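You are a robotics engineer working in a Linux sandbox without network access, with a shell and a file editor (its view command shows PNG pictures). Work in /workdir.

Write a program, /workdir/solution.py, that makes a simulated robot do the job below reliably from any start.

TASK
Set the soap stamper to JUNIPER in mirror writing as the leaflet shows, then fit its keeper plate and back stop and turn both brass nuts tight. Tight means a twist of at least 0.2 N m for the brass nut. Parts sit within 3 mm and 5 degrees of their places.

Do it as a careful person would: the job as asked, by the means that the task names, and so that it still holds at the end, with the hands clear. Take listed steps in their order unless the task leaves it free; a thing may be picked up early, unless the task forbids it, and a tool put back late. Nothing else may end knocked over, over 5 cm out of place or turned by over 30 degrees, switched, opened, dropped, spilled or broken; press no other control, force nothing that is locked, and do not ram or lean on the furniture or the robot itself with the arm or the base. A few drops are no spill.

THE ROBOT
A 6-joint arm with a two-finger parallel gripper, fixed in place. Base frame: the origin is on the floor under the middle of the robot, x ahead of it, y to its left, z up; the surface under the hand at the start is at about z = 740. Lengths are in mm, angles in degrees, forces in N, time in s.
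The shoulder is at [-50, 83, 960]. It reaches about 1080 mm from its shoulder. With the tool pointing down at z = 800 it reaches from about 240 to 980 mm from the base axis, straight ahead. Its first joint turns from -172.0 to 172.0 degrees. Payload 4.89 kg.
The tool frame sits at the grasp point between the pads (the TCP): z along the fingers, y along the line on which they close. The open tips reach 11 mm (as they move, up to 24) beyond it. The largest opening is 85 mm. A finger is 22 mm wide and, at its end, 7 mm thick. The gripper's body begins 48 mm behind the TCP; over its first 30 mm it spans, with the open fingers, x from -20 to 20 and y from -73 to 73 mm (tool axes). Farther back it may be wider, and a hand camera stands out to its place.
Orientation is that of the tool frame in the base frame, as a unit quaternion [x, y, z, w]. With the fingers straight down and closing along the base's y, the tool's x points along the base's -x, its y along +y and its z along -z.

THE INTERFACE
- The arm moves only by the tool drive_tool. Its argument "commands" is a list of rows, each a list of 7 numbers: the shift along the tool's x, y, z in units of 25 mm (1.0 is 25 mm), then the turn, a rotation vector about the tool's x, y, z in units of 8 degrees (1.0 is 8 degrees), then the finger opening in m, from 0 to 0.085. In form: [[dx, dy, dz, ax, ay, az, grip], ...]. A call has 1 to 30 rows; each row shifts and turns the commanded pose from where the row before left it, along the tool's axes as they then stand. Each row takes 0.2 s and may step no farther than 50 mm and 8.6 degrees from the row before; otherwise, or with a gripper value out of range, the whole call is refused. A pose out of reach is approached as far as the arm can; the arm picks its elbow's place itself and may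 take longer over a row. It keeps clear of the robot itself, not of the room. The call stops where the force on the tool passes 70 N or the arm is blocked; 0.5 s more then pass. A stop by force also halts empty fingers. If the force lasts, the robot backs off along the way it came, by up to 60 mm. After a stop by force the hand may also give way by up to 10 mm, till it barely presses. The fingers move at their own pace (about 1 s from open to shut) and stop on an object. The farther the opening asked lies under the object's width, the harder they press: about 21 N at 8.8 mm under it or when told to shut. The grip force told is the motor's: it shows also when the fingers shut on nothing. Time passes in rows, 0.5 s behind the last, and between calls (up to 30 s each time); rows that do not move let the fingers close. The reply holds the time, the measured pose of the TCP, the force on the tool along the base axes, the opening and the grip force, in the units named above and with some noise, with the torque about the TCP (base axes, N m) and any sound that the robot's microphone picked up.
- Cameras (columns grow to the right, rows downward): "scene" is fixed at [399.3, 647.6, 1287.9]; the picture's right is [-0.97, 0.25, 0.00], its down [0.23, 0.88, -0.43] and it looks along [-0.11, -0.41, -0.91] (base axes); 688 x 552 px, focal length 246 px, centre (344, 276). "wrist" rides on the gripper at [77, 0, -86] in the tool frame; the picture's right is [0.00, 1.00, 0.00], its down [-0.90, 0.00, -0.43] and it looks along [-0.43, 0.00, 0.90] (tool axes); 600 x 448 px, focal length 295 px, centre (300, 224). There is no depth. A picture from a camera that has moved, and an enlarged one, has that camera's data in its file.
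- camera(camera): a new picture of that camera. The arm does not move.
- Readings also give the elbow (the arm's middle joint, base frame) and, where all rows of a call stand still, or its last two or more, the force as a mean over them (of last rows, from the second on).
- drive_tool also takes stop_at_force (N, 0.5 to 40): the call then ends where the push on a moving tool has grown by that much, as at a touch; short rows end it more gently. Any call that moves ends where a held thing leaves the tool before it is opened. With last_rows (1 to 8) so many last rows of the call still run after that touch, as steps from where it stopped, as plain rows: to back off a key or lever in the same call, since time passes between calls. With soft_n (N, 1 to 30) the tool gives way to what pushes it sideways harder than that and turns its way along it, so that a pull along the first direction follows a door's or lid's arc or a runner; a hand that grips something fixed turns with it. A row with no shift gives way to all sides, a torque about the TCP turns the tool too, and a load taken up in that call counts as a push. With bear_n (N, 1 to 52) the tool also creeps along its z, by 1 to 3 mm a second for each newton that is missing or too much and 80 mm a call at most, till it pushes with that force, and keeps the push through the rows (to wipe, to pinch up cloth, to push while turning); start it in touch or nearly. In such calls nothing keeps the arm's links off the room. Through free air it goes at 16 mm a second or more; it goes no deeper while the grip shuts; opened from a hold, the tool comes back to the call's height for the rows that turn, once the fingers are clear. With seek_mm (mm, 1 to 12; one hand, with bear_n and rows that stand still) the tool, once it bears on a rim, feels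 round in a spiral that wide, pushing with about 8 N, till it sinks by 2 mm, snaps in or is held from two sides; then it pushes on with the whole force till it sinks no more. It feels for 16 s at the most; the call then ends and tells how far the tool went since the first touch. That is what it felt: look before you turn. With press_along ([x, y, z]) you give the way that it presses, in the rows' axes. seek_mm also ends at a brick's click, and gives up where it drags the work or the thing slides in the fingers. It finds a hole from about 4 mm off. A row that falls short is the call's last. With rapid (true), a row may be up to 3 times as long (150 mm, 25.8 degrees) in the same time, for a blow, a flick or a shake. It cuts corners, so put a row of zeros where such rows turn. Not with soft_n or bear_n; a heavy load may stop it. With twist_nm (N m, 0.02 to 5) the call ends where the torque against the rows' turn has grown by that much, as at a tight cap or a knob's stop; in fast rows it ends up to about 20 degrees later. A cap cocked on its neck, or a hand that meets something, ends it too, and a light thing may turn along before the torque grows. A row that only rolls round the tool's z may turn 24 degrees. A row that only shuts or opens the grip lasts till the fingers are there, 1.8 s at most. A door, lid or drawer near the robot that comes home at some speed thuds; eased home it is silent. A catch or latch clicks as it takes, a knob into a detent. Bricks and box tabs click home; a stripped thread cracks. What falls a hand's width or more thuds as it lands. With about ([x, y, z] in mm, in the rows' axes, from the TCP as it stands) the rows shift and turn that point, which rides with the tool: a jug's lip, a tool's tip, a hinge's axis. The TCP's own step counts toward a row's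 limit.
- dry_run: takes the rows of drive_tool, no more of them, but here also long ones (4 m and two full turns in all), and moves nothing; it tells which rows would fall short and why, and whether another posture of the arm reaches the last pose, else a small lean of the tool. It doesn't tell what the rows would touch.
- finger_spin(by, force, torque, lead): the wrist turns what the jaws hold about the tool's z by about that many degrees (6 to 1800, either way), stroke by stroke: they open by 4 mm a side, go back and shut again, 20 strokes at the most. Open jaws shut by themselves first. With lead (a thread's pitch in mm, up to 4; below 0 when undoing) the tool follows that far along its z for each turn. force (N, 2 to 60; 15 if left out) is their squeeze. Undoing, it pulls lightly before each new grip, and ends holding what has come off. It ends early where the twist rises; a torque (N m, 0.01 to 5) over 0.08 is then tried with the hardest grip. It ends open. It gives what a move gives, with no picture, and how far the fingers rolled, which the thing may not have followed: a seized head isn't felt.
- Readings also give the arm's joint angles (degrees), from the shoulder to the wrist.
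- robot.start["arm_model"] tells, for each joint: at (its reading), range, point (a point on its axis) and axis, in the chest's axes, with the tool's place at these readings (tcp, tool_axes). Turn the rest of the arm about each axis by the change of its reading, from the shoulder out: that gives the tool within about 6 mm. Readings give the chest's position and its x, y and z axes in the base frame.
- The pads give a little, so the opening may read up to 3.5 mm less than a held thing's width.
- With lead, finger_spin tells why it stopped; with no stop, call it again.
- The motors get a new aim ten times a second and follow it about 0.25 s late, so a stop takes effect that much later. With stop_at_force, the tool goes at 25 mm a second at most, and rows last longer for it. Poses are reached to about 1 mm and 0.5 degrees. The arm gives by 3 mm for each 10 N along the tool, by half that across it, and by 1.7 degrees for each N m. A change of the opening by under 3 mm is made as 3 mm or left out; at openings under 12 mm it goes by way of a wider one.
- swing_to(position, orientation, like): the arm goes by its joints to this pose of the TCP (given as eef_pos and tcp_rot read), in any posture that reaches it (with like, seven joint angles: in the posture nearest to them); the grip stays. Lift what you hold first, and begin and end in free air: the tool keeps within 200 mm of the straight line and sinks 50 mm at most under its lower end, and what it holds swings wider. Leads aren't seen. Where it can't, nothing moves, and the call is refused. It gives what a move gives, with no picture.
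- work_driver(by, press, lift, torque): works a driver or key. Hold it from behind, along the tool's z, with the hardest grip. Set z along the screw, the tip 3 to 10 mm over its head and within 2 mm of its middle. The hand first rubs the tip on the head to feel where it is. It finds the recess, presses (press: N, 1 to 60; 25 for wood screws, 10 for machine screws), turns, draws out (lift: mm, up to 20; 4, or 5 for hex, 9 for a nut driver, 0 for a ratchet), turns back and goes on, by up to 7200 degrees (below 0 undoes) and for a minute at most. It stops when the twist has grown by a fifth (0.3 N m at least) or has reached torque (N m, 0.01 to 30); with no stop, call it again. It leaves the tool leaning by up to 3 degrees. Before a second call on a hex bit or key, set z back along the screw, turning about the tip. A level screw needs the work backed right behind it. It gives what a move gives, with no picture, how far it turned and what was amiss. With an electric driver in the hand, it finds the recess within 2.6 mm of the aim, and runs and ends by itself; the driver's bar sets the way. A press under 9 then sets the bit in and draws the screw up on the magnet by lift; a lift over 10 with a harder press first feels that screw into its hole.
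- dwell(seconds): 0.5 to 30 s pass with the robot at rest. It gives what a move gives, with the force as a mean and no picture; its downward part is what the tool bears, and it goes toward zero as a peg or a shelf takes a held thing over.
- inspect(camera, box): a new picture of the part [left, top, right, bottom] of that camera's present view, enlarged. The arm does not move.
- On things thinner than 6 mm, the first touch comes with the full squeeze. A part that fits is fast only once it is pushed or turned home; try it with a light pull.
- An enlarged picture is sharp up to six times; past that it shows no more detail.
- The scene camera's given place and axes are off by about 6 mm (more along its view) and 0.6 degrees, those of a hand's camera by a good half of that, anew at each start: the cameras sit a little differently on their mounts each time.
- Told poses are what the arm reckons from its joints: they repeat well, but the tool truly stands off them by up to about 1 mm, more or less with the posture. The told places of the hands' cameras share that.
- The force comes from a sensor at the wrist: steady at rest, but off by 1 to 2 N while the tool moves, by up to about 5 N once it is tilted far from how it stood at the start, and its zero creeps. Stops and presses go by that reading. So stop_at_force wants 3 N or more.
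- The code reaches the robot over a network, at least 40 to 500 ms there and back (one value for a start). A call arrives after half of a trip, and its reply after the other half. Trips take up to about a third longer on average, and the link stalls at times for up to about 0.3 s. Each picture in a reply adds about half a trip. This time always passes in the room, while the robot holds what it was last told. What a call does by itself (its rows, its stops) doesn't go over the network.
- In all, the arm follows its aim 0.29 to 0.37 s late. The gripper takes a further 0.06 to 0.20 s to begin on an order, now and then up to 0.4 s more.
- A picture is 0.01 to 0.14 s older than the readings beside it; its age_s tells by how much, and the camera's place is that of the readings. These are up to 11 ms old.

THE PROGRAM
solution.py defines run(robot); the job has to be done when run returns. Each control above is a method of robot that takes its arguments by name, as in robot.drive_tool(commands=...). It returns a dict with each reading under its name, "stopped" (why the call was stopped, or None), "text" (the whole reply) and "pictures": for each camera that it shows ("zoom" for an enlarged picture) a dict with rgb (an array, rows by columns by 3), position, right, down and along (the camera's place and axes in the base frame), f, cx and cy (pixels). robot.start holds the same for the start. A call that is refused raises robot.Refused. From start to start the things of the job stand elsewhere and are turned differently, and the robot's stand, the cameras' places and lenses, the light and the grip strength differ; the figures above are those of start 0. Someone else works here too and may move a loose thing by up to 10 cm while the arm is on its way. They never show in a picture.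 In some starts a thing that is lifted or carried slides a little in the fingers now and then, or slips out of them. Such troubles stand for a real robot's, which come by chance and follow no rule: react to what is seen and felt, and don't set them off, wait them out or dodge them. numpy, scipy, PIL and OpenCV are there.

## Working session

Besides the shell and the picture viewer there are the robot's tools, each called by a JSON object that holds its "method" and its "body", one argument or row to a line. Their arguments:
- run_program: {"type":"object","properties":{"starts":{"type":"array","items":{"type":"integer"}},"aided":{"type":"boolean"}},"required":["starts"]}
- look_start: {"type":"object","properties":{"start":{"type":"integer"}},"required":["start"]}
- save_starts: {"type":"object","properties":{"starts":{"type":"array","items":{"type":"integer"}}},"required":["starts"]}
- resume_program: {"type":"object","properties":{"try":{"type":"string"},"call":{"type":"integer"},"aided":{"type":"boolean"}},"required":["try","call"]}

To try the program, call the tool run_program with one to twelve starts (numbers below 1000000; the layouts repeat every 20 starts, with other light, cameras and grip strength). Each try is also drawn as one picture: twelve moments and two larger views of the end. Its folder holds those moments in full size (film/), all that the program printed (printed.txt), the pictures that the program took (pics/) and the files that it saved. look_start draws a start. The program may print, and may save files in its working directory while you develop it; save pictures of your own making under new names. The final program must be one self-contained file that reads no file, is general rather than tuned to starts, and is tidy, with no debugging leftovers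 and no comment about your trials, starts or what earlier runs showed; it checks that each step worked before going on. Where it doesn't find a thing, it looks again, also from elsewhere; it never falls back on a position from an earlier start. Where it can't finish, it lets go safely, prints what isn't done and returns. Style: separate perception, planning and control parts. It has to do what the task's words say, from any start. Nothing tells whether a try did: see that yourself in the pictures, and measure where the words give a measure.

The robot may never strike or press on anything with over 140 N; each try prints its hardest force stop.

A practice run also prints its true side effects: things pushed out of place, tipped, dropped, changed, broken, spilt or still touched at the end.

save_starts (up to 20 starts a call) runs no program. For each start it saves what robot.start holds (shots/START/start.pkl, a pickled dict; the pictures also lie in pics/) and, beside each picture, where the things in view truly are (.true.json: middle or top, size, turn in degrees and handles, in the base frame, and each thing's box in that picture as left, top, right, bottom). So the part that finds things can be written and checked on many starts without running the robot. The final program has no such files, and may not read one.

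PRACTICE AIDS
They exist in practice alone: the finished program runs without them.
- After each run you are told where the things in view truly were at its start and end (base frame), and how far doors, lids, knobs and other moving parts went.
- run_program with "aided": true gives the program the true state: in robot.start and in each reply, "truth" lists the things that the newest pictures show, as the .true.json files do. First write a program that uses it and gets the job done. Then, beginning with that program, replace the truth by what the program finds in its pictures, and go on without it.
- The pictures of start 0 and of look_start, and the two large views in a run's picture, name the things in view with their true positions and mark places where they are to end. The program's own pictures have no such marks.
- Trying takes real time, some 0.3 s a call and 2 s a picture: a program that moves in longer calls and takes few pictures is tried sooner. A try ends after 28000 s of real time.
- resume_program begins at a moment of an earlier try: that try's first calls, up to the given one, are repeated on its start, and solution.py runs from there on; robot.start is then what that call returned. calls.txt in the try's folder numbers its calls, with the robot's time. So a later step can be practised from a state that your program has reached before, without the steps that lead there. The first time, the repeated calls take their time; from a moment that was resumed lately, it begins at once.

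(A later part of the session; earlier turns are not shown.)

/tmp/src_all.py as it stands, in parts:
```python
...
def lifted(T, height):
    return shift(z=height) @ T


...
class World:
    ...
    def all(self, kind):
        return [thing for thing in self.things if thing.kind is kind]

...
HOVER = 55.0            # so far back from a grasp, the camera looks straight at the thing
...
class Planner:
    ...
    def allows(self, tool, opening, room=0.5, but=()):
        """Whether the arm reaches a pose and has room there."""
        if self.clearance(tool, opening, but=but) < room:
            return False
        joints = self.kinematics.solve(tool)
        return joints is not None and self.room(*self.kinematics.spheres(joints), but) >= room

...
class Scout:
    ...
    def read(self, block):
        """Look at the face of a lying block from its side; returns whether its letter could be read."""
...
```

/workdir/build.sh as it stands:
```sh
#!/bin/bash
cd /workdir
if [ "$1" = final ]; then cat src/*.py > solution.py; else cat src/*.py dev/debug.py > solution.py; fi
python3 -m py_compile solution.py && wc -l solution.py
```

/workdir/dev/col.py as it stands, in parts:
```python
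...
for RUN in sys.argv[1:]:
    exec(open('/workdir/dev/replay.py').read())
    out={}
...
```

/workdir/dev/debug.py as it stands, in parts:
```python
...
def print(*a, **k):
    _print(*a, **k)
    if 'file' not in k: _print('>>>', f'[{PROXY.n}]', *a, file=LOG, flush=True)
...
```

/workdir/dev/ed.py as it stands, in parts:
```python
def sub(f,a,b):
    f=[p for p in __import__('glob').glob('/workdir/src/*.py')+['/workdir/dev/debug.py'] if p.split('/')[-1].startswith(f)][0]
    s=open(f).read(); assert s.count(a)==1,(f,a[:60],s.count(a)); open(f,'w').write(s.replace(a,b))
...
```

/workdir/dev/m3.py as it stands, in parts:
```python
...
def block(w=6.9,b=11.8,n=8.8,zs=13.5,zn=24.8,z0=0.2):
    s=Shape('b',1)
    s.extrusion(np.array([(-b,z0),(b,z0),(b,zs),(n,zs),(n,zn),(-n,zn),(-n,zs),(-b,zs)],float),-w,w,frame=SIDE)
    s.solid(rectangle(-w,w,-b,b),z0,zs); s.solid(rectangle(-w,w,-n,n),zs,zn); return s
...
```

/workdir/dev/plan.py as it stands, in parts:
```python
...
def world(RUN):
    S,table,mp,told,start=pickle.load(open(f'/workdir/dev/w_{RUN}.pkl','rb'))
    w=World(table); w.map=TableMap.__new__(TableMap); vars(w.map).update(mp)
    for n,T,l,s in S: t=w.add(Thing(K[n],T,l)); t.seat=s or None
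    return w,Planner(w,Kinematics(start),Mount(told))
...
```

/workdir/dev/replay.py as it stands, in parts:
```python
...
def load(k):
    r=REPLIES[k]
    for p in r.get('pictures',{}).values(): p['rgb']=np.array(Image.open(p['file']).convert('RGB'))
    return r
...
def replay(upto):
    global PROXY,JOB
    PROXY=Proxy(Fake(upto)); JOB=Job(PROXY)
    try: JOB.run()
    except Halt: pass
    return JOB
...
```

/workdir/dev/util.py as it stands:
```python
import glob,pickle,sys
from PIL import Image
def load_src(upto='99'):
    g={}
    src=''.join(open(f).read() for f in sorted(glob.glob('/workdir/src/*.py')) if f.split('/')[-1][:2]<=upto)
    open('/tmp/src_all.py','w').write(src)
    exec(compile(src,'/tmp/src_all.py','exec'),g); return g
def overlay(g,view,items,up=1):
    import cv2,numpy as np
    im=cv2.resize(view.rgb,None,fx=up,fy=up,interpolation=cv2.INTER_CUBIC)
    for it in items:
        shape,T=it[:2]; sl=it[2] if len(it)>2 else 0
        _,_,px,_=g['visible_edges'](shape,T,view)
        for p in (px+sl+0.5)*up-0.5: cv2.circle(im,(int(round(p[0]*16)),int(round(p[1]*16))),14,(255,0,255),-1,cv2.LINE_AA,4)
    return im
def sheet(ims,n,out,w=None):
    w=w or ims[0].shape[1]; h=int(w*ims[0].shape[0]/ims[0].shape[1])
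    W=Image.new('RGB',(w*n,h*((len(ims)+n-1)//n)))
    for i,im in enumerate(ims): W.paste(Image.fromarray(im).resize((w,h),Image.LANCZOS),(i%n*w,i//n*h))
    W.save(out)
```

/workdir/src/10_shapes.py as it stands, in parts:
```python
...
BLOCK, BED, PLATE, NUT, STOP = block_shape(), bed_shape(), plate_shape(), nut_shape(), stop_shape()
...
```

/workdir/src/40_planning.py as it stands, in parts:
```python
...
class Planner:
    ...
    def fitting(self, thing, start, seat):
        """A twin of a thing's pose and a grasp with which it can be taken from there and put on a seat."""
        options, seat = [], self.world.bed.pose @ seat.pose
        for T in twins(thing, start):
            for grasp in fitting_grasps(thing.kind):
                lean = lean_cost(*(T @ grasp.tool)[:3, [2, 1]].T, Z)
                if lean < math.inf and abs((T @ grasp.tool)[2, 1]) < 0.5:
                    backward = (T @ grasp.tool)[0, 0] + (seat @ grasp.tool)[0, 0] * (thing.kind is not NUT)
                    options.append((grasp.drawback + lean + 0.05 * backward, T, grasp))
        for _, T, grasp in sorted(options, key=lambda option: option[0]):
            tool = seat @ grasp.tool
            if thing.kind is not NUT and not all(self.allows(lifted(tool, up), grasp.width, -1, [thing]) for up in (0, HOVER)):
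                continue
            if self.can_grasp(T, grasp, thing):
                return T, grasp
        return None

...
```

```bash
cd /workdir && cat dev/l.sh; cat dev/debug.py | head -120; grep -n -i "turning\|take\|set_down\|fitting" runs/019_start58/log.txt | cut -c1-200 | tail -30
```

```text
#!/bin/bash
# compact log view: l.sh RUN [from] [to]
awk -v a=${2:-0} -v b=${3:-99999} '{ if (match($0,/\[[0-9]+\]/)) n=substr($0,RSTART+1,RLENGTH-2)+0; if (n>=a && n<=b) print }' /workdir/runs/$1/log.txt | sed -e "s/drive_tool {'stop_at_force': \([0-9]*\)}/feel\1/" -e 's/: the force on the tool ch[a-z ]*//' -e 's/  */ /g' -e 's/ Tz=[-0-9.]* p=.*gap=/ gap=/' | grep -v 'feel[57] stop= ' | cut -c1-${W:-150}


# ---- development aids (not part of the final program) ----
import time, traceback, pickle
np.set_printoptions(precision=2, suppress=True, linewidth=200)
TRUTH = {}
class Proxy:
    def __init__(self, robot):
        self._r, self.start, self.Refused, self.n = robot, robot.start, robot.Refused, 0
        self.log = []
        self.take(robot.start)
    def take(self, rep):
        self.log.append({k: ({n: {a: b for a, b in p.items() if a != 'rgb'} for n, p in v.items()} if k == 'pictures' else v) for k, v in rep.items()})
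        for t in rep.get('truth') or []:
            key = t['name']
            if 'nut' in key:
                key = min((k for k in TRUTH if 'nut' in k and np.linalg.norm(np.subtract(TRUTH[k]['centre'], t['centre'])) < 20), default=None) or key + str(len(TRUTH))
            TRUTH[key] = t
    def __getattr__(self, name):
        def call(**kw):
            rep = getattr(self._r, name)(**kw); self.n += 1; self.take(rep)
            if name == 'drive_tool' and (rep['stopped'] or set(kw) - {'commands'}) or name in ('finger_spin',):
                opts = {k: v for k, v in kw.items() if k not in ('commands', 'press_along')}
                say(f"    {name} {opts} stop={(rep['stopped'] or '')[11:45]} F={rep['force']} Tz={rep['wrist_torque'][2]} p={rep['eef_pos']} gap={rep['finger_gap']}")
                if name == 'finger_spin' or 'seek_mm' in kw or 'twist_nm' in kw: say('      ' + ' | '.join(l for l in rep['text'].split('\n') if not any(l.startswith(k) for k in ('t:', 'mean force', 'eef_pos', 'tcp_rot', 'force', 'wrist_t', 'finger_gap', 'gripper_f', 'joint', 'elbow', 'chest')))[:400])
            return rep
        return call
PROXY = None
LOG = open('log.txt', 'w')
def say(*a): print(f'[{PROXY.n}]', *a, file=LOG, flush=True)
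import builtins; _print = builtins.print
def print(*a, **k):
    _print(*a, **k)
    if 'file' not in k: _print('>>>', f'[{PROXY.n}]', *a, file=LOG, flush=True)
def versus(thing):
    if not TRUTH or thing is None: return ''
    t = min((t for t in TRUTH.values() if 'yaw' in t), key=lambda t: np.linalg.norm(np.subtract(t['centre'], thing.middle)))
    return f"~{t['name'][:9]} d={thing.middle - t['centre']} tilt {t['tilt']} dyaw {(heading(thing.pose[:3, 0]) - t['yaw'] + 180) % 360 - 180:.1f}"
def describe(thing):
    return None if thing is None else f"{thing.name} {thing.middle.round(1)} tilt {thing.tilt:.0f} s{thing.score:.2f} {versus(thing)}"
def wrap(cls, name, after=None, before=None):
    f = getattr(cls, name)
    def g(self, *a, **k):
        if before: before(self, *a, **k)
        r = f(self, *a, **k)
        if after: after(self, r, *a, **k)
        return r
    setattr(cls, name, g)
def in_bed(world, T):
    L = inverse(world.one(BED).pose) @ T
    return f"{L[:3, 3]} r{np.degrees(rotvec_of(L)).round(1)}"
wrap(Scout, 'calibrate', lambda s, r: say('mount', s.eyes.mount.error[:3, 3], np.degrees(rotvec_of(s.eyes.mount.error)), 'bed', s.world.one(BED).pose[:3, 3], versus(s.world.one(BED))))
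wrap(Scout, 'survey', lambda s, r: [say('  ', describe(t), 'sure' * bool(t.sure)) for t in s.world.things if t.kind not in SMALL] and say('dismissed', len(s.dismissed)))
wrap(Scout, 'examine', lambda s, r, p, *a, **k: say('examine', p.round(0), '->', describe(r)))
wrap(Scout, 'glance', lambda s, r, p, *a, **k: r and say('  glance', describe(r), 'sure' * r.sure))
wrap(Scout, 'look_over', before=lambda s, p, *a, **k: say('look_over', p.round(0), a))
wrap(Scout, 'track', lambda s, r, t: say('  track', describe(t), in_bed(s.world, t.pose) if t.seat else ''))
wrap(Scout, 'track_nut', lambda s, r, t: say(f'  nut height {r:.1f}', describe(t)))
wrap(Scout, 'unconfirmed', lambda s, r, row: say('  row doubtful', [b.letter for b in r], np.array([s.world.on_bed(b)[0, 3] for b in row])))
wrap(Scout, 'read', lambda s, r, t: say('  read', describe(t)))
wrap(Scout, 'lose', lambda s, r, t: say('  lose', describe(t)))
wrap(Scout, 'track_bed', lambda s, r, v: say('  bed', r, s.world.one(BED).pose[:3, 3], f"{heading(s.world.one(BED).pose[:3, 0]):.2f} s{s.world.one(BED).score:.2f}"))
def _tl(s, *a, **k): s._h = s.arm.hold
def _tl2(s, r, *a, **k):
    D = s.arm.hold @ inverse(s._h)
    say('  load', apply(s.arm.hold, s.arm.load.kind.middle) - apply(s._h, s.arm.load.kind.middle), np.degrees(rotvec_of(D)).round(1), f's{s.arm.load.score:.2f}', versus(s.arm.load)[10:])
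wrap(Scout, 'track_load', _tl2, _tl)
wrap(Hand, 'take', None, lambda s, t, T, g, **k: say('TAKE', describe(t), f"lean {angle_between((T @ g.tool)[:3, 2], -Z):.0f} w{g.width} o{g.opening} cpu {time.process_time():.0f}"))
wrap(Hand, 'set_down', before=lambda s, T: say('SET', T[:3, 3].round(0), f"lean {angle_between((T @ inverse(s.arm.hold))[:3, 2], -Z):.0f}"))
def _feel(s, r, *a, **k):
    if s.load and JOB.world.bed and np.linalg.norm(s.load.middle - JOB.world.bed.middle) < 130: say('    at', in_bed(JOB.world, s.load.pose))
wrap(Arm, 'feel', _feel); wrap(Arm, 'seek', _feel)
CASES = []
_recognise = recognise
def recognise(world, near, views, kinds, anyhow=False):
    t = _recognise(world, near, views, kinds, anyhow)
    CASES.append(dict(things=[(x.kind.name, x.pose.copy(), x.letter) for x in world.things], table=world.table, near=np.array(near),
                      calls=[v.call for v in views], gaps=[v.gap for v in views], told=views[0].mount.told, error=views[0].mount.error.copy(),
                      kinds=[k.name for k in kinds], anyhow=anyhow, result=t and (t.kind.name, t.pose.copy(), t.letter, t.score), truth=list(TRUTH.values())))
    return t
def _viewed(s, r, *a): r.call, r.gap = PROXY.n, s.arm.gap
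wrap(Eyes, 'view', _viewed)
def run(robot):
    global PROXY, JOB
    PROXY = Proxy(robot); JOB = Job(PROXY)
    try:
        JOB.run()
    except BaseException:
        print(''.join(traceback.format_exc().splitlines(True)[-5:])); say(traceback.format_exc())
    pickle.dump(PROXY.log, open('replies.pkl', 'wb'))
    pickle.dump(CASES, open('cases.pkl', 'wb'))
    say('end; cpu', round(time.process_time()))
27:[69]    fittings board [649.2 -49.6 750.4] tilt 0 s0.69 ~fittings  d=[-0.82  0.36  0.35] tilt 0 dyaw 0.0 sure
29:[69] TAKE block J [695.2 597.2 762.3] tilt 0 s0.85 ~letter j  d=[-0.81  0.15 -0.69] tilt 0 dyaw -0.7 lean 0 w18.0 o34.0 cpu 37
48:[92] TAKE block U [652.2 604.1 762.4] tilt 0 s0.80 ~letter u  d=[-0.82  0.08 -0.65] tilt 0 dyaw 0.3 lean 0 w18.0 o34.0 cpu 38
67:[115] TAKE block N [657.4 387.3 762.3] tilt 0 s0.92 ~letter n  d=[-0.62  0.27 -0.7 ] tilt 0 dyaw -179.7 lean 0 w18.0 o34.0 cpu 39
86:[138] TAKE block I [605.8 666.3 753.3] tilt 0 s0.87 ~letter i  d=[-0.18  0.27 -0.67] tilt 0 dyaw -180.0 lean 0 w24.0 o40.0 cpu 40
91:[144] TAKE block I [676.4 636.4 753.4] tilt 0 s0.85 ~letter i  d=[ 0.39  0.37 -0.65] tilt 0 dyaw 179.8 lean 0 w24.0 o40.0 cpu 40
99:[159] TAKE block I [437.4 599.7 753.4] tilt 0 s0.90 ~letter i  d=[ 0.39  0.69 -0.59] tilt 0 dyaw -179.6 lean 0 w24.0 o40.0 cpu 41
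107:[172] TAKE block I [438.  600.6 753.4] tilt 0 s0.88 ~letter i  d=[-0.    0.59 -0.57] tilt 0 dyaw -0.6 lean 0 w24.0 o40.0 cpu 41
115:[185] TAKE block I [437.5 598.7 753.4] tilt 0 s0.90 ~letter i  d=[ 0.51 -0.27 -0.56] tilt 0 dyaw 0.1 lean 0 w24.0 o40.0 cpu 42
123:[198] TAKE block I [437.4 599.6 753.4] tilt 0 s0.89 ~letter i  d=[-0.56 -0.43 -0.58] tilt 0 dyaw -0.4 lean 0 w24.0 o40.0 cpu 42
131:[211] TAKE block I [437.6 600.6 753.4] tilt 0 s0.90 ~letter i  d=[-0.4   0.61 -0.56] tilt 0 dyaw -0.3 lean 0 w24.0 o40.0 cpu 43
139:[224] TAKE block I [437.9 600.5 753.4] tilt 0 s0.88 ~letter i  d=[-0.09  0.5  -0.58] tilt 0 dyaw 179.6 lean 0 w24.0 o40.0 cpu 44
147:[237] TAKE block I [437.1 600.6 753.4] tilt 0 s0.89 ~letter i  d=[ 0.11 -0.35 -0.56] tilt 0 dyaw 179.7 lean 0 w24.0 o40.0 cpu 44
155:[250] TAKE block I [437.8 599.9 753.4] tilt 0 s0.88 ~letter i  d=[-0.18 -0.05 -0.59] tilt 0 dyaw 179.4 lean 0 w24.0 o40.0 cpu 45
163:[263] TAKE block I [437.7 601.3 753.5] tilt 0 s0.91 ~letter i  d=[ 0.65  0.27 -0.55] tilt 0 dyaw -0.6 lean 0 w24.0 o40.0 cpu 45
171:[276] TAKE block I [438.3 600.8 753.4] tilt 0 s0.89 ~letter i  d=[ 0.33  0.81 -0.57] tilt 0 dyaw 179.8 lean 0 w24.0 o40.0 cpu 46
179:[289] TAKE block I [438.1 600.5 753.4] tilt 0 s0.91 ~letter i  d=[ 0.07  0.54 -0.57] tilt 0 dyaw 179.6 lean 0 w24.0 o40.0 cpu 46
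187:[302] TAKE block I [437.4 599.8 753.4] tilt 0 s0.89 ~letter i  d=[-0.6  -0.18 -0.6 ] tilt 0 dyaw 179.9 lean 0 w24.0 o40.0 cpu 47
```

```bash
cd /workdir && sed -n 40,90p runs/019_start58/log.txt | cut -c1-170 | grep -v "feel\|drive_tool"; echo ======; grep -n ">>>\|stop=[a-z]" runs/019_start53/log.txt | cut -c1-220
```

```text
[86]     at [41.06 -0.18 29.84] r[-0.1  0.   0.3]
[87]     at [40.51  0.27 14.54] r[-0.1  0.   0.3]
[88]     at [42.51  0.25 14.63] r[0.1 0.3 0.2]
[91]   bed True [621.12 223.74 739.83] 120.72 s0.91
[92]   track block J [599.3 260.4 767.4] tilt 0 s0.85 ~letter j  d=[-0.71  0.43 -0.59] tilt 0 dyaw 0.8 [42.69  0.03 14.08] r[ 0.  -0.   1.1]
[92] TAKE block U [652.2 604.1 762.4] tilt 0 s0.80 ~letter u  d=[-0.82  0.08 -0.65] tilt 0 dyaw 0.3 lean 0 w18.0 o34.0 cpu 38
[94]   track block U [652.9 604.1 762.5] tilt 0 s0.92 ~letter u  d=[-0.08  0.12 -0.5 ] tilt 0 dyaw 0.1 
[99]   load [ 0.41  0.16 -0.01] [ 0.1  0.5 -0.1] s0.82  d=[ 0.23 -0.23 -0.1 ] tilt 0 dyaw -0.1
[104]   load [ 0.01 -0.02 -0.07] [ 0.1 -0.1 -0.1] s0.87  d=[ 0.01 -0.38  0.52] tilt 0 dyaw -0.0
[105]   bed True [621.17 223.71 740.03] 120.75 s0.88
[107]     at [26.37  0.52 36.4 ] r[ 0.   0.  -0.3]
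[108]     at [26.81 -0.1  31.6 ] r[ 0.   0.  -0.3]
[109]     at [26.73 -0.05 29.4 ] r[ 0.   0.  -0.3]
[110]     at [25.89 -0.48 15.4 ] r[ 0.   0.  -0.3]
[111]     at [28.54 -0.32 15.4 ] r[ 0.   0.  -0.3]
[114]   bed True [621.3  223.78 739.89] 120.76 s0.93
[115]   track block U [607.  248.2 767.5] tilt 0 s0.90 ~letter u  d=[-0.    0.17 -0.54] tilt 0 dyaw 0.9 [28.28 -0.19 14.06] r[0.  0.  0.1]
[115] TAKE block N [657.4 387.3 762.3] tilt 0 s0.92 ~letter n  d=[-0.62  0.27 -0.7 ] tilt 0 dyaw -179.7 lean 0 w18.0 o34.0 cpu 39
[117]   track block N [658.1 387.4 762.4] tilt 0 s0.91 ~letter n  d=[ 0.1   0.35 -0.57] tilt 0 dyaw 0.1 
[122]   load [ 0.46  0.11 -0.01] [ 0.   0.9 -0.1] s0.85  d=[-0.25  0.76 -0.56] tilt 0 dyaw 0.2
[127]   load [ 0.01  0.03 -0.01] [ 0.   0.  -0.1] s0.88  d=[0.43 0.29 0.12] tilt 1 dyaw -0.0
[128]   bed True [621.28 223.91 740.17] 120.75 s0.90
[130]     at [12.8  -0.38 36.31] r[-0.1 -0.2 -0.4]
[131]     at [11.29 -0.18 32.31] r[-0.1 -0.2 -0.4]
[132]     at [12.11  0.61 29.31] r[-0.1 -0.2 -0.4]
[133]     at [12.12 -0.34 14.81] r[-0.1 -0.2 -0.4]
[134]     at [14.58 -0.16 14.89] r[ 0.   0.  -0.4]
[137]   bed True [621.09 223.88 739.87] 120.73 s0.94
[138]   track block N [614.2 235.9 767.4] tilt 0 s0.92 ~letter n  d=[ 0.25 -0.09 -0.59] tilt 0 dyaw 0.0 [13.85 -0.26 14.03] r[0.  0.  0.3]
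[138] TAKE block I [605.8 666.3 753.3] tilt 0 s0.87 ~letter i  d=[-0.18  0.27 -0.67] tilt 0 dyaw -180.0 lean 0 w24.0 o40.0 cpu 40
[140]   lose block I [605.8 666.3 753.3] tilt 0 s0.04 ~letter i  d=[-70.18  30.27  -0.67] tilt 0 dyaw -178.0
>>> [140] Mishap: the block I is not where it was
[141] look_over [606. 666. 740.] (180, 1)
[144]   glance block I [676.4 636.4 753.4] tilt 0 s0.85 ~letter i  d=[ 0.39  0.37 -0.65] tilt 0 dyaw 179.8 sure
======
53:[104]     drive_tool {} stop=row 11: the held thing left the to F=[1.2, -1.3, -0.3] Tz=-0.07 p=[477.4, 677.2, 810.7] gap=12.0
54:>>> [104] Mishap: the block slipped from the fingers
66:[131]     drive_tool {'stop_at_force': 3} stop=row 9: the force on the tool chang F=[-0.3, -0.1, 0.3] Tz=0.01 p=[369.2, 630.6, 765.5] gap=24.0
76:[152]     drive_tool {'stop_at_force': 3} stop=row 9: the force on the tool chang F=[-3.3, 4.0, 0.5] Tz=-0.16 p=[344.5, 634.8, 761.8] gap=24.0
103:[191]     drive_tool {'stop_at_force': 3} stop=row 10: the force on the tool chan F=[1.0, 0.1, 0.7] Tz=0.01 p=[389.1, 599.0, 766.3] gap=24.0
111:[204]     drive_tool {'stop_at_force': 3} stop=row 8: the force on the tool chang F=[0.3, 0.3, 0.4] Tz=0.01 p=[391.2, 601.4, 769.0] gap=24.0
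119:[215]     drive_tool {} stop=row 6: the force on the tool passe F=[-0.6, -1.3, 5.2] Tz=-0.01 p=[390.5, 599.8, 788.4] gap=16.8
120:>>> [215] Mishap: the block N slipped from the fingers
130:[236]     drive_tool {'stop_at_force': 3} stop=row 9: the force on the tool chang F=[-3.4, 3.8, 0.8] Tz=-0.11 p=[375.0, 608.0, 762.7] gap=14.0
138:[249]     drive_tool {'stop_at_force': 3} stop=row 10: the force on the tool chan F=[-0.5, 0.1, 0.4] Tz=0.02 p=[390.1, 600.7, 766.3] gap=24.0
146:[262]     drive_tool {'stop_at_force': 3} stop=row 10: the force on the tool chan F=[-0.2, 0.4, 0.3] Tz=0.01 p=[390.2, 600.4, 766.0] gap=24.0
154:[273]     drive_tool {} stop=row 13: the held thing left the to F=[0.5, 0.2, 1.3] Tz=-0.01 p=[389.9, 599.9, 791.4] gap=10.8
155:>>> [273] Mishap: the block N slipped from the fingers
164:[287]     drive_tool {'stop_at_force': 3} stop=row 9: the force on the tool chang F=[-0.2, 0.4, 0.9] Tz=0.01 p=[389.5, 600.8, 766.4] gap=24.0
172:[300]     drive_tool {'stop_at_force': 3} stop=row 9: the force on the tool chang F=[0.3, -0.2, 0.5] Tz=0.0 p=[390.5, 600.4, 765.3] gap=24.0
180:[311]     drive_tool {} stop=row 21: the held thing left the to F=[-0.1, 0.3, -0.2] Tz=-0.02 p=[389.4, 599.4, 794.5] gap=12.0
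181:>>> [311] Mishap: the block N slipped from the fingers
190:[325]     drive_tool {'stop_at_force': 3} stop=row 9: the force on the tool chang F=[0.2, 0.6, 0.0] Tz=0.01 p=[389.8, 600.3, 765.9] gap=24.0
198:[338]     drive_tool {'stop_at_force': 3} stop=row 8: the force on the tool chang F=[0.2, 0.0, 0.5] Tz=0.0 p=[390.5, 600.1, 768.7] gap=24.0
206:[351]     drive_tool {'stop_at_force': 3} stop=row 9: the force on the tool chang F=[0.0, 0.3, 0.3] Tz=0.02 p=[390.3, 600.6, 765.5] gap=24.0
214:[364]     drive_tool {'stop_at_force': 3} stop=row 9: the force on the tool chang F=[0.5, 0.2, 0.3] Tz=0.02 p=[390.0, 600.5, 765.4] gap=24.0
217:>>> [368] Not done: the block N is not in place; the block I is not in place; the block P is not in place; the block E is not in place; the block R is not in place; the keeper plate is not in place; the right nut is 
```

```bash
cd /workdir && W=190 dev/l.sh 019_start53 96 240; sed -n '215,217p' runs/019_start53/calls.txt | cut -c1-300; python3 - <<'E'
import pickle
r=pickle.load(open('runs/019_start53/replies.pkl','rb'))
for i in (212,213,214,215,216,217):
    x=r[i]; print(i,x.get('t'),x.get('eef_pos'),x.get('tcp_rot'),x.get('joint angles'),x.get('finger_gap'),x.get('stopped'))
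print(r[215]['text'])
E
```

```text
[97] track block [574.4 731.3 746.6] tilt 90 s0.94 ~letter u d=[ 0.44 -0.7 -0.37] tilt 90 dyaw -139.2 
[102] SET [372. 636. 746.] lean 36
[104] drive_tool {} stop=row 11: the held thing left the to F=[1.2, -1.3, -0.3] gap=12.0
>>> [104] Mishap: the block slipped from the fingers
[104] lose block [470.3 677.9 786.6] tilt 106 s0.94 ~letter u d=[-43.7 -6.11 39.62] tilt 90 dyaw 142.9
[107] read block P [537.1 735.8 746.6] tilt 90 s0.84 ~letter p d=[ 0.12 -1.23 -0.37] tilt 90 dyaw 59.2
[107] look_over [470. 678. 740.] (180, 1)
[110] glance block [513.8 683.3 746.5] tilt 90 s0.89 ~letter u d=[-0.19 -0.75 -0.54] tilt 90 dyaw -113.2 
[117] examine [514. 683. 746.] -> block [513.7 683.5 746.6] tilt 90 s0.88 ~letter u d=[-0.25 -0.52 -0.43] tilt 90 dyaw 15.3
[119] read block [513.7 683.5 746.6] tilt 90 s0.88 ~letter u d=[-0.25 -0.52 -0.43] tilt 90 dyaw 15.3
[119] TAKE block [513.7 683.5 746.6] tilt 90 s0.88 ~letter u d=[-0.25 -0.52 -0.43] tilt 90 dyaw 15.3 lean 0 w24.0 o31.0 cpu 42
[121] track block [513.5 683.2 746.7] tilt 90 s0.81 ~letter u d=[-0.46 -0.82 -0.3 ] tilt 90 dyaw 11.1 
[126] SET [372. 636. 746.] lean 0
[131] feel3 stop=row 9F=[-0.3, -0.1, 0.3] gap=24.0
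[133] lose block [366.1 624.3 746.9] tilt 89 s0.81 ~letter u d=[ 1.11 0.29 -0.12] tilt 90 dyaw -173.2
[134] glance block U [365. 623.1 746.5] tilt 90 s0.70 ~letter u d=[ 0.04 -0.86 -0.52] tilt 90 dyaw -111.1 
[138] examine [365. 623. 746.] -> block [365.3 622.9 746.6] tilt 90 s0.76 ~letter u d=[ 0.32 -1.08 -0.4 ] tilt 90 dyaw 4.8
[140] read block U [365.4 623.5 746.8] tilt 90 s0.76 ~letter u d=[ 0.42 -0.54 -0.21] tilt 90 dyaw 177.1
[140] TAKE block U [365.4 623.5 746.8] tilt 90 s0.76 ~letter u d=[ 0.42 -0.54 -0.21] tilt 90 dyaw 177.1 lean 24 w24.0 o40.0 cpu 45
[142] track block U [365.2 623.1 747. ] tilt 90 s0.90 ~letter u d=[ 0.17 -0.94 -0.01] tilt 90 dyaw 174.2 
[147] SET [366. 624. 740.] lean 66
[152] feel3 stop=row 9F=[-3.3, 4.0, 0.5] gap=24.0
[154] lose block U [365.7 624.6 754.5] tilt 0 s0.90 ~letter u d=[ 0.67 -0.44 0.45] tilt 0 dyaw 0.2
[155] glance block U [365.3 624.5 753.2] tilt 0 s0.84 ~letter u d=[ 0.28 -0.46 -0.75] tilt 0 dyaw 0.3 sure
[155] TAKE block U [365.3 624.5 753.2] tilt 0 s0.84 ~letter u d=[ 0.28 -0.46 -0.75] tilt 0 dyaw 0.3 lean 0 w18.0 o34.0 cpu 45
[158] track block U [365.4 624.3 753.3] tilt 0 s0.89 ~letter u d=[ 0.43 -0.74 -0.68] tilt 0 dyaw 0.5 
[163] load [-0.34 -0.11 0. ] [ 0.1 -0.2 -0. ] s0.82 d=[ 0.86 -0.36 -0.51] tilt 0 dyaw 0.4
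[168] load [0.03 0.04 0.16] [ 0.1 0.4 -0. ] s0.83 d=[-0.35 -0.75 -0.1 ] tilt 0 dyaw 0.1
[169] bed True [539.08 353.81 739.8 ] -27.83 s0.85
[171] feel6 stop= F=[0.4, 0.1, -0.1] gap=18.0
[171] at [25.99 -0.22 36.26] r[ 0.3 -0.2 0. ]
[172] at [25.76 -0. 31.96] r[ 0.3 -0.2 0. ]
[173] at [25.43 0.84 29.96] r[ 0.3 -0.2 0. ]
[174] at [25.58 0.18 15.26] r[ 0.5 -0.2 0. ]
[175] at [29.33 -0.04 14.35] r[ 0.4 -0. 0. ]
[178] bed True [539.24 353.82 739.67] -27.95 s0.89
[179] track block U [564. 340.2 767.2] tilt 0 s0.91 ~letter u d=[-0.03 -0.81 -0.78] tilt 0 dyaw 0.1 [28.24 -0.45 14.05] r[-0. 0. -0.9]
[179] TAKE block N [512.5 619.1 753.2] tilt 0 s0.88 ~letter n d=[-0.51 -0.95 -0.85] tilt 0 dyaw 179.7 lean 0 w24.0 o35.0 cpu 46
[181] track block N [513.7 619.6 753.2] tilt 0 s0.90 ~letter n d=[ 0.73 -0.37 -0.77] tilt 0 dyaw 179.7 
[186] SET [390. 600. 740.] lean 0
[191] feel3 stop=row 10F=[1.0, 0.1, 0.7] gap=24.0
[193] lose block N [389.8 600.2 753.3] tilt 0 s0.90 ~letter n d=[ 0.78 0.22 -0.68] tilt 0 dyaw -179.8
[194] glance block N [389.5 600.2 753.2] tilt 0 s0.86 ~letter n d=[ 0.47 0.24 -0.76] tilt 0 dyaw -179.9 sure
[194] TAKE block N [389.5 600.2 753.2] tilt 0 s0.86 ~letter n d=[ 0.47 0.24 -0.76] tilt 0 dyaw -179.9 lean 0 w24.0 o40.0 cpu 46
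[196] track block N [389.3 599.6 753.3] tilt 0 s0.89 ~letter n d=[ 0.28 -0.42 -0.69] tilt 0 dyaw -179.5 
[201] SET [390. 600. 740.] lean 0
[204] feel3 stop=row 8F=[0.3, 0.3, 0.4] gap=24.0
[206] lose block N [390.9 600.7 756.8] tilt 0 s0.89 ~letter n d=[0.85 0.72 2.81] tilt 0 dyaw -179.9
[207] glance block N [390.2 600.2 753.3] tilt 0 s0.83 ~letter n d=[ 0.24 0.23 -0.74] tilt 0 dyaw -0.2 sure
[207] TAKE block N [390.2 600.2 753.3] tilt 0 s0.83 ~letter n d=[ 0.24 0.23 -0.74] tilt 0 dyaw -0.2 lean 0 w24.0 o40.0 cpu 47
[209] track block N [390. 599.4 753.3] tilt 0 s0.86 ~letter n d=[ 0.04 -0.56 -0.69] tilt 0 dyaw -0.0 
[214] SET [390. 600. 740.] lean 0
[215] drive_tool {} stop=row 6: the force on the tool passe F=[-0.6, -1.3, 5.2] gap=16.8
>>> [215] Mishap: the block N slipped from the fingers
[215] lose block N [390.6 599.2 775.8] tilt 0 s0.86 ~letter n d=[ 1.57 -1.83 20.81] tilt 9 dyaw 0.3
[216] look_over [391. 599. 740.] (180, 1)
[219] glance block N [470.1 599. 751.5] tilt 90 s0.82 ~letter n d=[ 0.08 -0.99 -0.51] tilt 90 dyaw 179.5 
[223] examine [470. 599. 751.] -> block N [470.6 599.2 751.5] tilt 90 s0.88 ~letter n d=[ 0.56 -0.84 -0.46] tilt 90 dyaw -180.0
[223] TAKE block N [470.6 599.2 751.5] tilt 90 s0.88 ~letter n d=[ 0.56 -0.84 -0.46] tilt 90 dyaw -180.0 lean 24 w14.0 o30.0 cpu 49
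[225] track block N [470.8 599.3 751.6] tilt 90 s0.87 ~letter n d=[ 0.84 -0.74 -0.41] tilt 90 dyaw 179.9 
[230] SET [390. 600. 740.] lean 66
[236] feel3 stop=row 9F=[-3.4, 3.8, 0.8] gap=14.0
[238] lose block N [389.6 599.9 754. ] tilt 0 s0.87 ~letter n d=[ 0.56 -0.06 0.03] tilt 0 dyaw -179.9
[239] glance block N [389.1 599.6 753.3] tilt 0 s0.83 ~letter n d=[ 0.13 -0.37 -0.75] tilt 0 dyaw -179.7 sure
[239] TAKE block N [389.1 599.6 753.3] tilt 0 s0.83 ~letter n d=[ 0.13 -0.37 -0.75] tilt 0 dyaw -179.7 lean 0 w24.0 o40.0 cpu 50
215 430.0 s drive_tool
216 432.1 s drive_tool
217 435.5 s drive_tool
212 424.5 [390.5, 599.8, 765.8] [0.86, 0.51, -0.001, 0.0] [49.9, 42.2, 0.0, 90.8, 132.8, 90.1, 168.6] 40.0 None
213 426.3 [390.5, 599.9, 765.9] [0.86, 0.51, -0.001, 0.0] [49.9, 42.2, 0.0, 90.8, 132.8, 90.0, 168.6] 24.0 None
214 427.9 [390.6, 599.9, 784.3] [0.86, 0.51, -0.001, 0.0] [49.9, 40.5, 0.0, 90.4, 130.8, 90.1, 168.6] 24.0 None
215 430.0 [390.5, 599.8, 788.4] [0.705, 0.709, 0.002, 0.002] [49.9, 40.1, 0.0, 90.5, 130.8, 90.2, 139.6] 16.8 stopped in row 6: the force on the tool passed its limit at 70 N (the readings are from after the stop); the commanded pose is now the measured one
216 432.1 [390.2, 599.5, 821.5] [0.705, 0.709, 0.002, 0.002] [49.9, 37.2, 0.0, 89.7, 127.0, 90.2, 139.6] 16.8 None
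217 435.5 [310.3, 601.7, 984.9] [-0.001, 1.0, 0.0, -0.002] [55.5, 23.0, 0.0, 85.4, 108.4, 89.8, 55.4] 84.8 None
t: 430.0
eef_pos: [390.5, 599.8, 788.4]
tcp_rot: [0.705, 0.709, 0.002, 0.002]
force: [-0.6, -1.3, 5.2]
wrist_torque: [0.04, 0.08, -0.01]
finger_gap: 16.8
gripper_force: 20.1
joint angles: [49.9, 40.1, 0.0, 90.5, 130.8, 90.2, 139.6]
elbow: [230.9, 214.0, 1285.0]
joints allow a turn about the tool's z of: [30.0, -310.0]
chest position: [-0.2, -0.2, 960.0]
chest axes: [[1.0, 0.0, 0.0001], [0.0, 1.0, 0.0001], [-0.0001, -0.0001, 1.0]]
stops so far: 1, the hardest at 70 N
stopped in row 6: the force on the tool passed its limit at 70 N (the readings are from after the stop); the commanded pose is now the measured one
```

```bash
cd /workdir && cat dev/ed.py; cat dev/replay.py; cat dev/rand.py | head -70
```

```text
def sub(f,a,b):
    f=[p for p in __import__('glob').glob('/workdir/src/*.py')+['/workdir/dev/debug.py'] if p.split('/')[-1].startswith(f)][0]
    s=open(f).read(); assert s.count(a)==1,(f,a[:60],s.count(a)); open(f,'w').write(s.replace(a,b))
def cut(f,a,b,new):
    """replace from the start of a up to (not including) b"""
    f=[p for p in __import__('glob').glob('/workdir/src/*.py')+['/workdir/dev/debug.py'] if p.split('/')[-1].startswith(f)][0]
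    s=open(f).read(); assert s.count(a)==1,(f,a[:60],s.count(a)); i=s.index(a); j=len(s) if b is None else s.index(b,i+len(a)); open(f,'w').write(s[:i]+new+s[j:])
"""exec this with RUN set; gives the source's names, and replay(upto) that runs the job on recorded replies."""
import sys,os,glob,pickle; sys.path.insert(0,'/workdir/dev')
from PIL import Image
from util import overlay as _ov, sheet
os.makedirs('/tmp/replay',exist_ok=True); os.chdir('/tmp/replay')
_src=open(f'/workdir/runs/{RUN}/solution.py').read() if globals().get('OLD') else ''.join(open(f).read() for f in sorted(glob.glob('/workdir/src/*.py'))+['/workdir/dev/debug.py'])
open('/tmp/src_all.py','w').write(_src); exec(compile(_src,'/tmp/src_all.py','exec'))
os.chdir('/workdir')
REPLIES=pickle.load(open(f'runs/{RUN}/replies.pkl','rb'))
_files=sorted(glob.glob(f'runs/{RUN}/pics/*.png'),key=lambda f:(int(os.path.basename(f).split('_')[0]),f))
for _r in REPLIES:
    for _n,_p in sorted(_r.get('pictures',{}).items()): _p['file']=_files.pop(0)
def load(k):
    r=REPLIES[k]
    for p in r.get('pictures',{}).values(): p['rgb']=np.array(Image.open(p['file']).convert('RGB'))
    return r
def pic(k): return next(iter(load(k)['pictures'].values()))
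class Halt(BaseException): pass
class Fake:
    Refused=RuntimeError
    def __init__(s,upto): s.start=load(0); s.k=0; s.upto=upto
    def __getattr__(s,name):
        def call(**kw):
            s.k+=1
            if s.k>s.upto or s.k>=len(REPLIES): raise Halt
            return load(s.k)
        return call
def replay(upto):
    global PROXY,JOB
    PROXY=Proxy(Fake(upto)); JOB=Job(PROXY)
    try: JOB.run()
    except Halt: pass
    return JOB
def ov(view,items,up=1): return _ov(globals(),view,items,up)
"""rand.py first count: random scenes at planner level"""
exec(open('/workdir/dev/plan.py').read())
def touching(w,t,gap):
    for o in w.things:
        if o is t or np.linalg.norm(o.middle-t.middle)>o.kind.radius+t.kind.radius+2: continue
        pts=apply(lifted(t.pose,0.6+gap),t.kind.points)
        if o.kind.distance(apply(inverse(o.pose),pts)).min()<gap: return True
        if o.kind in SMALL and t.kind.distance(apply(inverse(t.pose),apply(o.pose,o.kind.points))).min()<gap: return True
    return False
def toss(w,rng,kind,letter,board,xr,yr,rests,p):
    while True:
        R=turn(Z,rng.uniform(0,360))@rests[rng.choice(len(rests),p=p)]@turn(Z,180*rng.integers(2))
        m=apply(board.pose,(rng.uniform(*xr),rng.uniform(*yr),0))
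        T=shift(*(m-apply(R,kind.middle))[:2])@R; f=w.floor(apply(T,kind.middle))
        T=lifted(T,f-kind.lowest(T)); t=Thing(kind,T,letter)
        if abs(w.floor(t.middle+(3,3,0))-f)+abs(w.floor(t.middle-(3,3,0))-f)<1 and not touching(w,t,0.3): return w.add(t)
def scene(seed):
    rng=np.random.default_rng(seed)
    w,P=world(['016_start44','016_start52','016_start49','016_start41'][seed%4])
    w.things=[t for t in w.things if t.kind in (BED,LEAFLET,TYPE_BOARD,FITTINGS_BOARD) or t.letter in ('A','L','T')]
    tb,fb=w.one(TYPE_BOARD),w.one(FITTINGS_BOARD)
    if tb.pose[0,1]<0: tb.pose=tb.pose@turn(Z,180)
    w.add(Thing(PLATE,fb.pose@shift(0,-40,RACK_TOP)))
    if rng.random()<.4: w.add(Thing(STOP,fb.pose@shift(0,40,RACK_TOP-PEG_LENGTH)))
    else: toss(w,rng,STOP,None,fb,(-90,170),(-110,70),RESTS[STOP][:3],(.55,.35,.1))
    for k in range(2): toss(w,rng,NUT,None,fb,(-150,170),(-110,80),RESTS[NUT],(.6,.3,.1))
    for l in WORD: toss(w,rng,BLOCK,l,tb,(-150,130),(-110,50),RESTS[BLOCK],(.55,.25,.1,.1))
    for t in w.things: t.seat=None
    return w,P
if __name__=='__main__':
  a,n=map(int,sys.argv[1:3]); turns=0
  for seed in range(a,a+n):
    w,P=scene(seed); t0=time.time()
    for seat in (*BLOCK_SEATS,PLATE_SEAT,*NUT_SEATS,STOP_SEAT):
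        t=next(t for t in w.all(seat.kind) if not t.seat and t.letter==seat.letter); log=[]; start=t.pose
        ok=bring(P,t,seat,log); turns+=len(log)
        if not ok:
            print(seed,seat.name,t.middle,f'tilt {t.tilt:.0f}',log[:3],'near',[(o.name,round(float(o.kind.distance(apply(inverse(o.pose),apply(t.pose,t.kind.points))).min()))) for o in w.things if o is not t and o.kind.distance(apply(inverse(o.pose),apply(t.pose,t.kind.points))).min()<25],f'{time.time()-t0:.0f}s',flush=True)
            t.pose=w.bed.pose@seat.pose; t.seat=seat
  print('turns per scene',turns/n)
```

```bash
cd /workdir && python3 - <<'E'
exec(open('dev/ed.py').read())
sub('40',"""        for _, T, grasp in sorted(options, key=lambda option: option[0]):
            tool = seat @ grasp.tool
            if thing.kind is not NUT and not all(self.allows(lifted(tool, up), grasp.width, -1, [thing]) for up in (0, HOVER)):
""","""        row = [thing, *(block for block in self.world.all(BLOCK) if block.seat)]     # the grasps are made to clear it
        for _, T, grasp in sorted(options, key=lambda option: option[0]):
            tool = seat @ grasp.tool
            if thing.kind is not NUT and not all(self.allows(lifted(tool, up), grasp.width, -1, row) for up in (0, HOVER)):
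""")
E
./build.sh
cat > /tmp/chk.py <<'E'
import sys,re
RUN=sys.argv[1]
exec(open('/workdir/dev/replay.py').read())
n=int(sys.argv[2])
J=replay(n)
print(open('/tmp/replay/log.txt').read().split('\n')[-3:])
E
python3 /tmp/chk.py 019_start58 138 | cut -c1-500; python3 /tmp/chk.py 019_start53 179 | cut -c1-500
```

```text
2317 solution.py
['[138]   track block N [614.2 235.9 767.4] tilt 0 s0.92 ~letter n  d=[ 0.25 -0.09 -0.59] tilt 0 dyaw 0.0 [13.85 -0.26 14.03] r[0.  0.  0.3]', '[138] TAKE block I [605.8 666.3 753.3] tilt 0 s0.87 ~letter i  d=[-0.18  0.27 -0.67] tilt 0 dyaw -180.0 lean 0 w18.0 o34.0 cpu 38', '']
Mishap: the block slipped from the fingers
['[179]   track block U [564.  340.2 767.2] tilt 0 s0.91 ~letter u  d=[-0.03 -0.81 -0.78] tilt 0 dyaw 0.1 [28.24 -0.45 14.05] r[-0.   0.  -0.9]', '[179] TAKE block N [512.5 619.1 753.2] tilt 0 s0.88 ~letter n  d=[-0.51 -0.95 -0.85] tilt 0 dyaw 179.7 lean 0 w18.0 o34.0 cpu 42', '']
```

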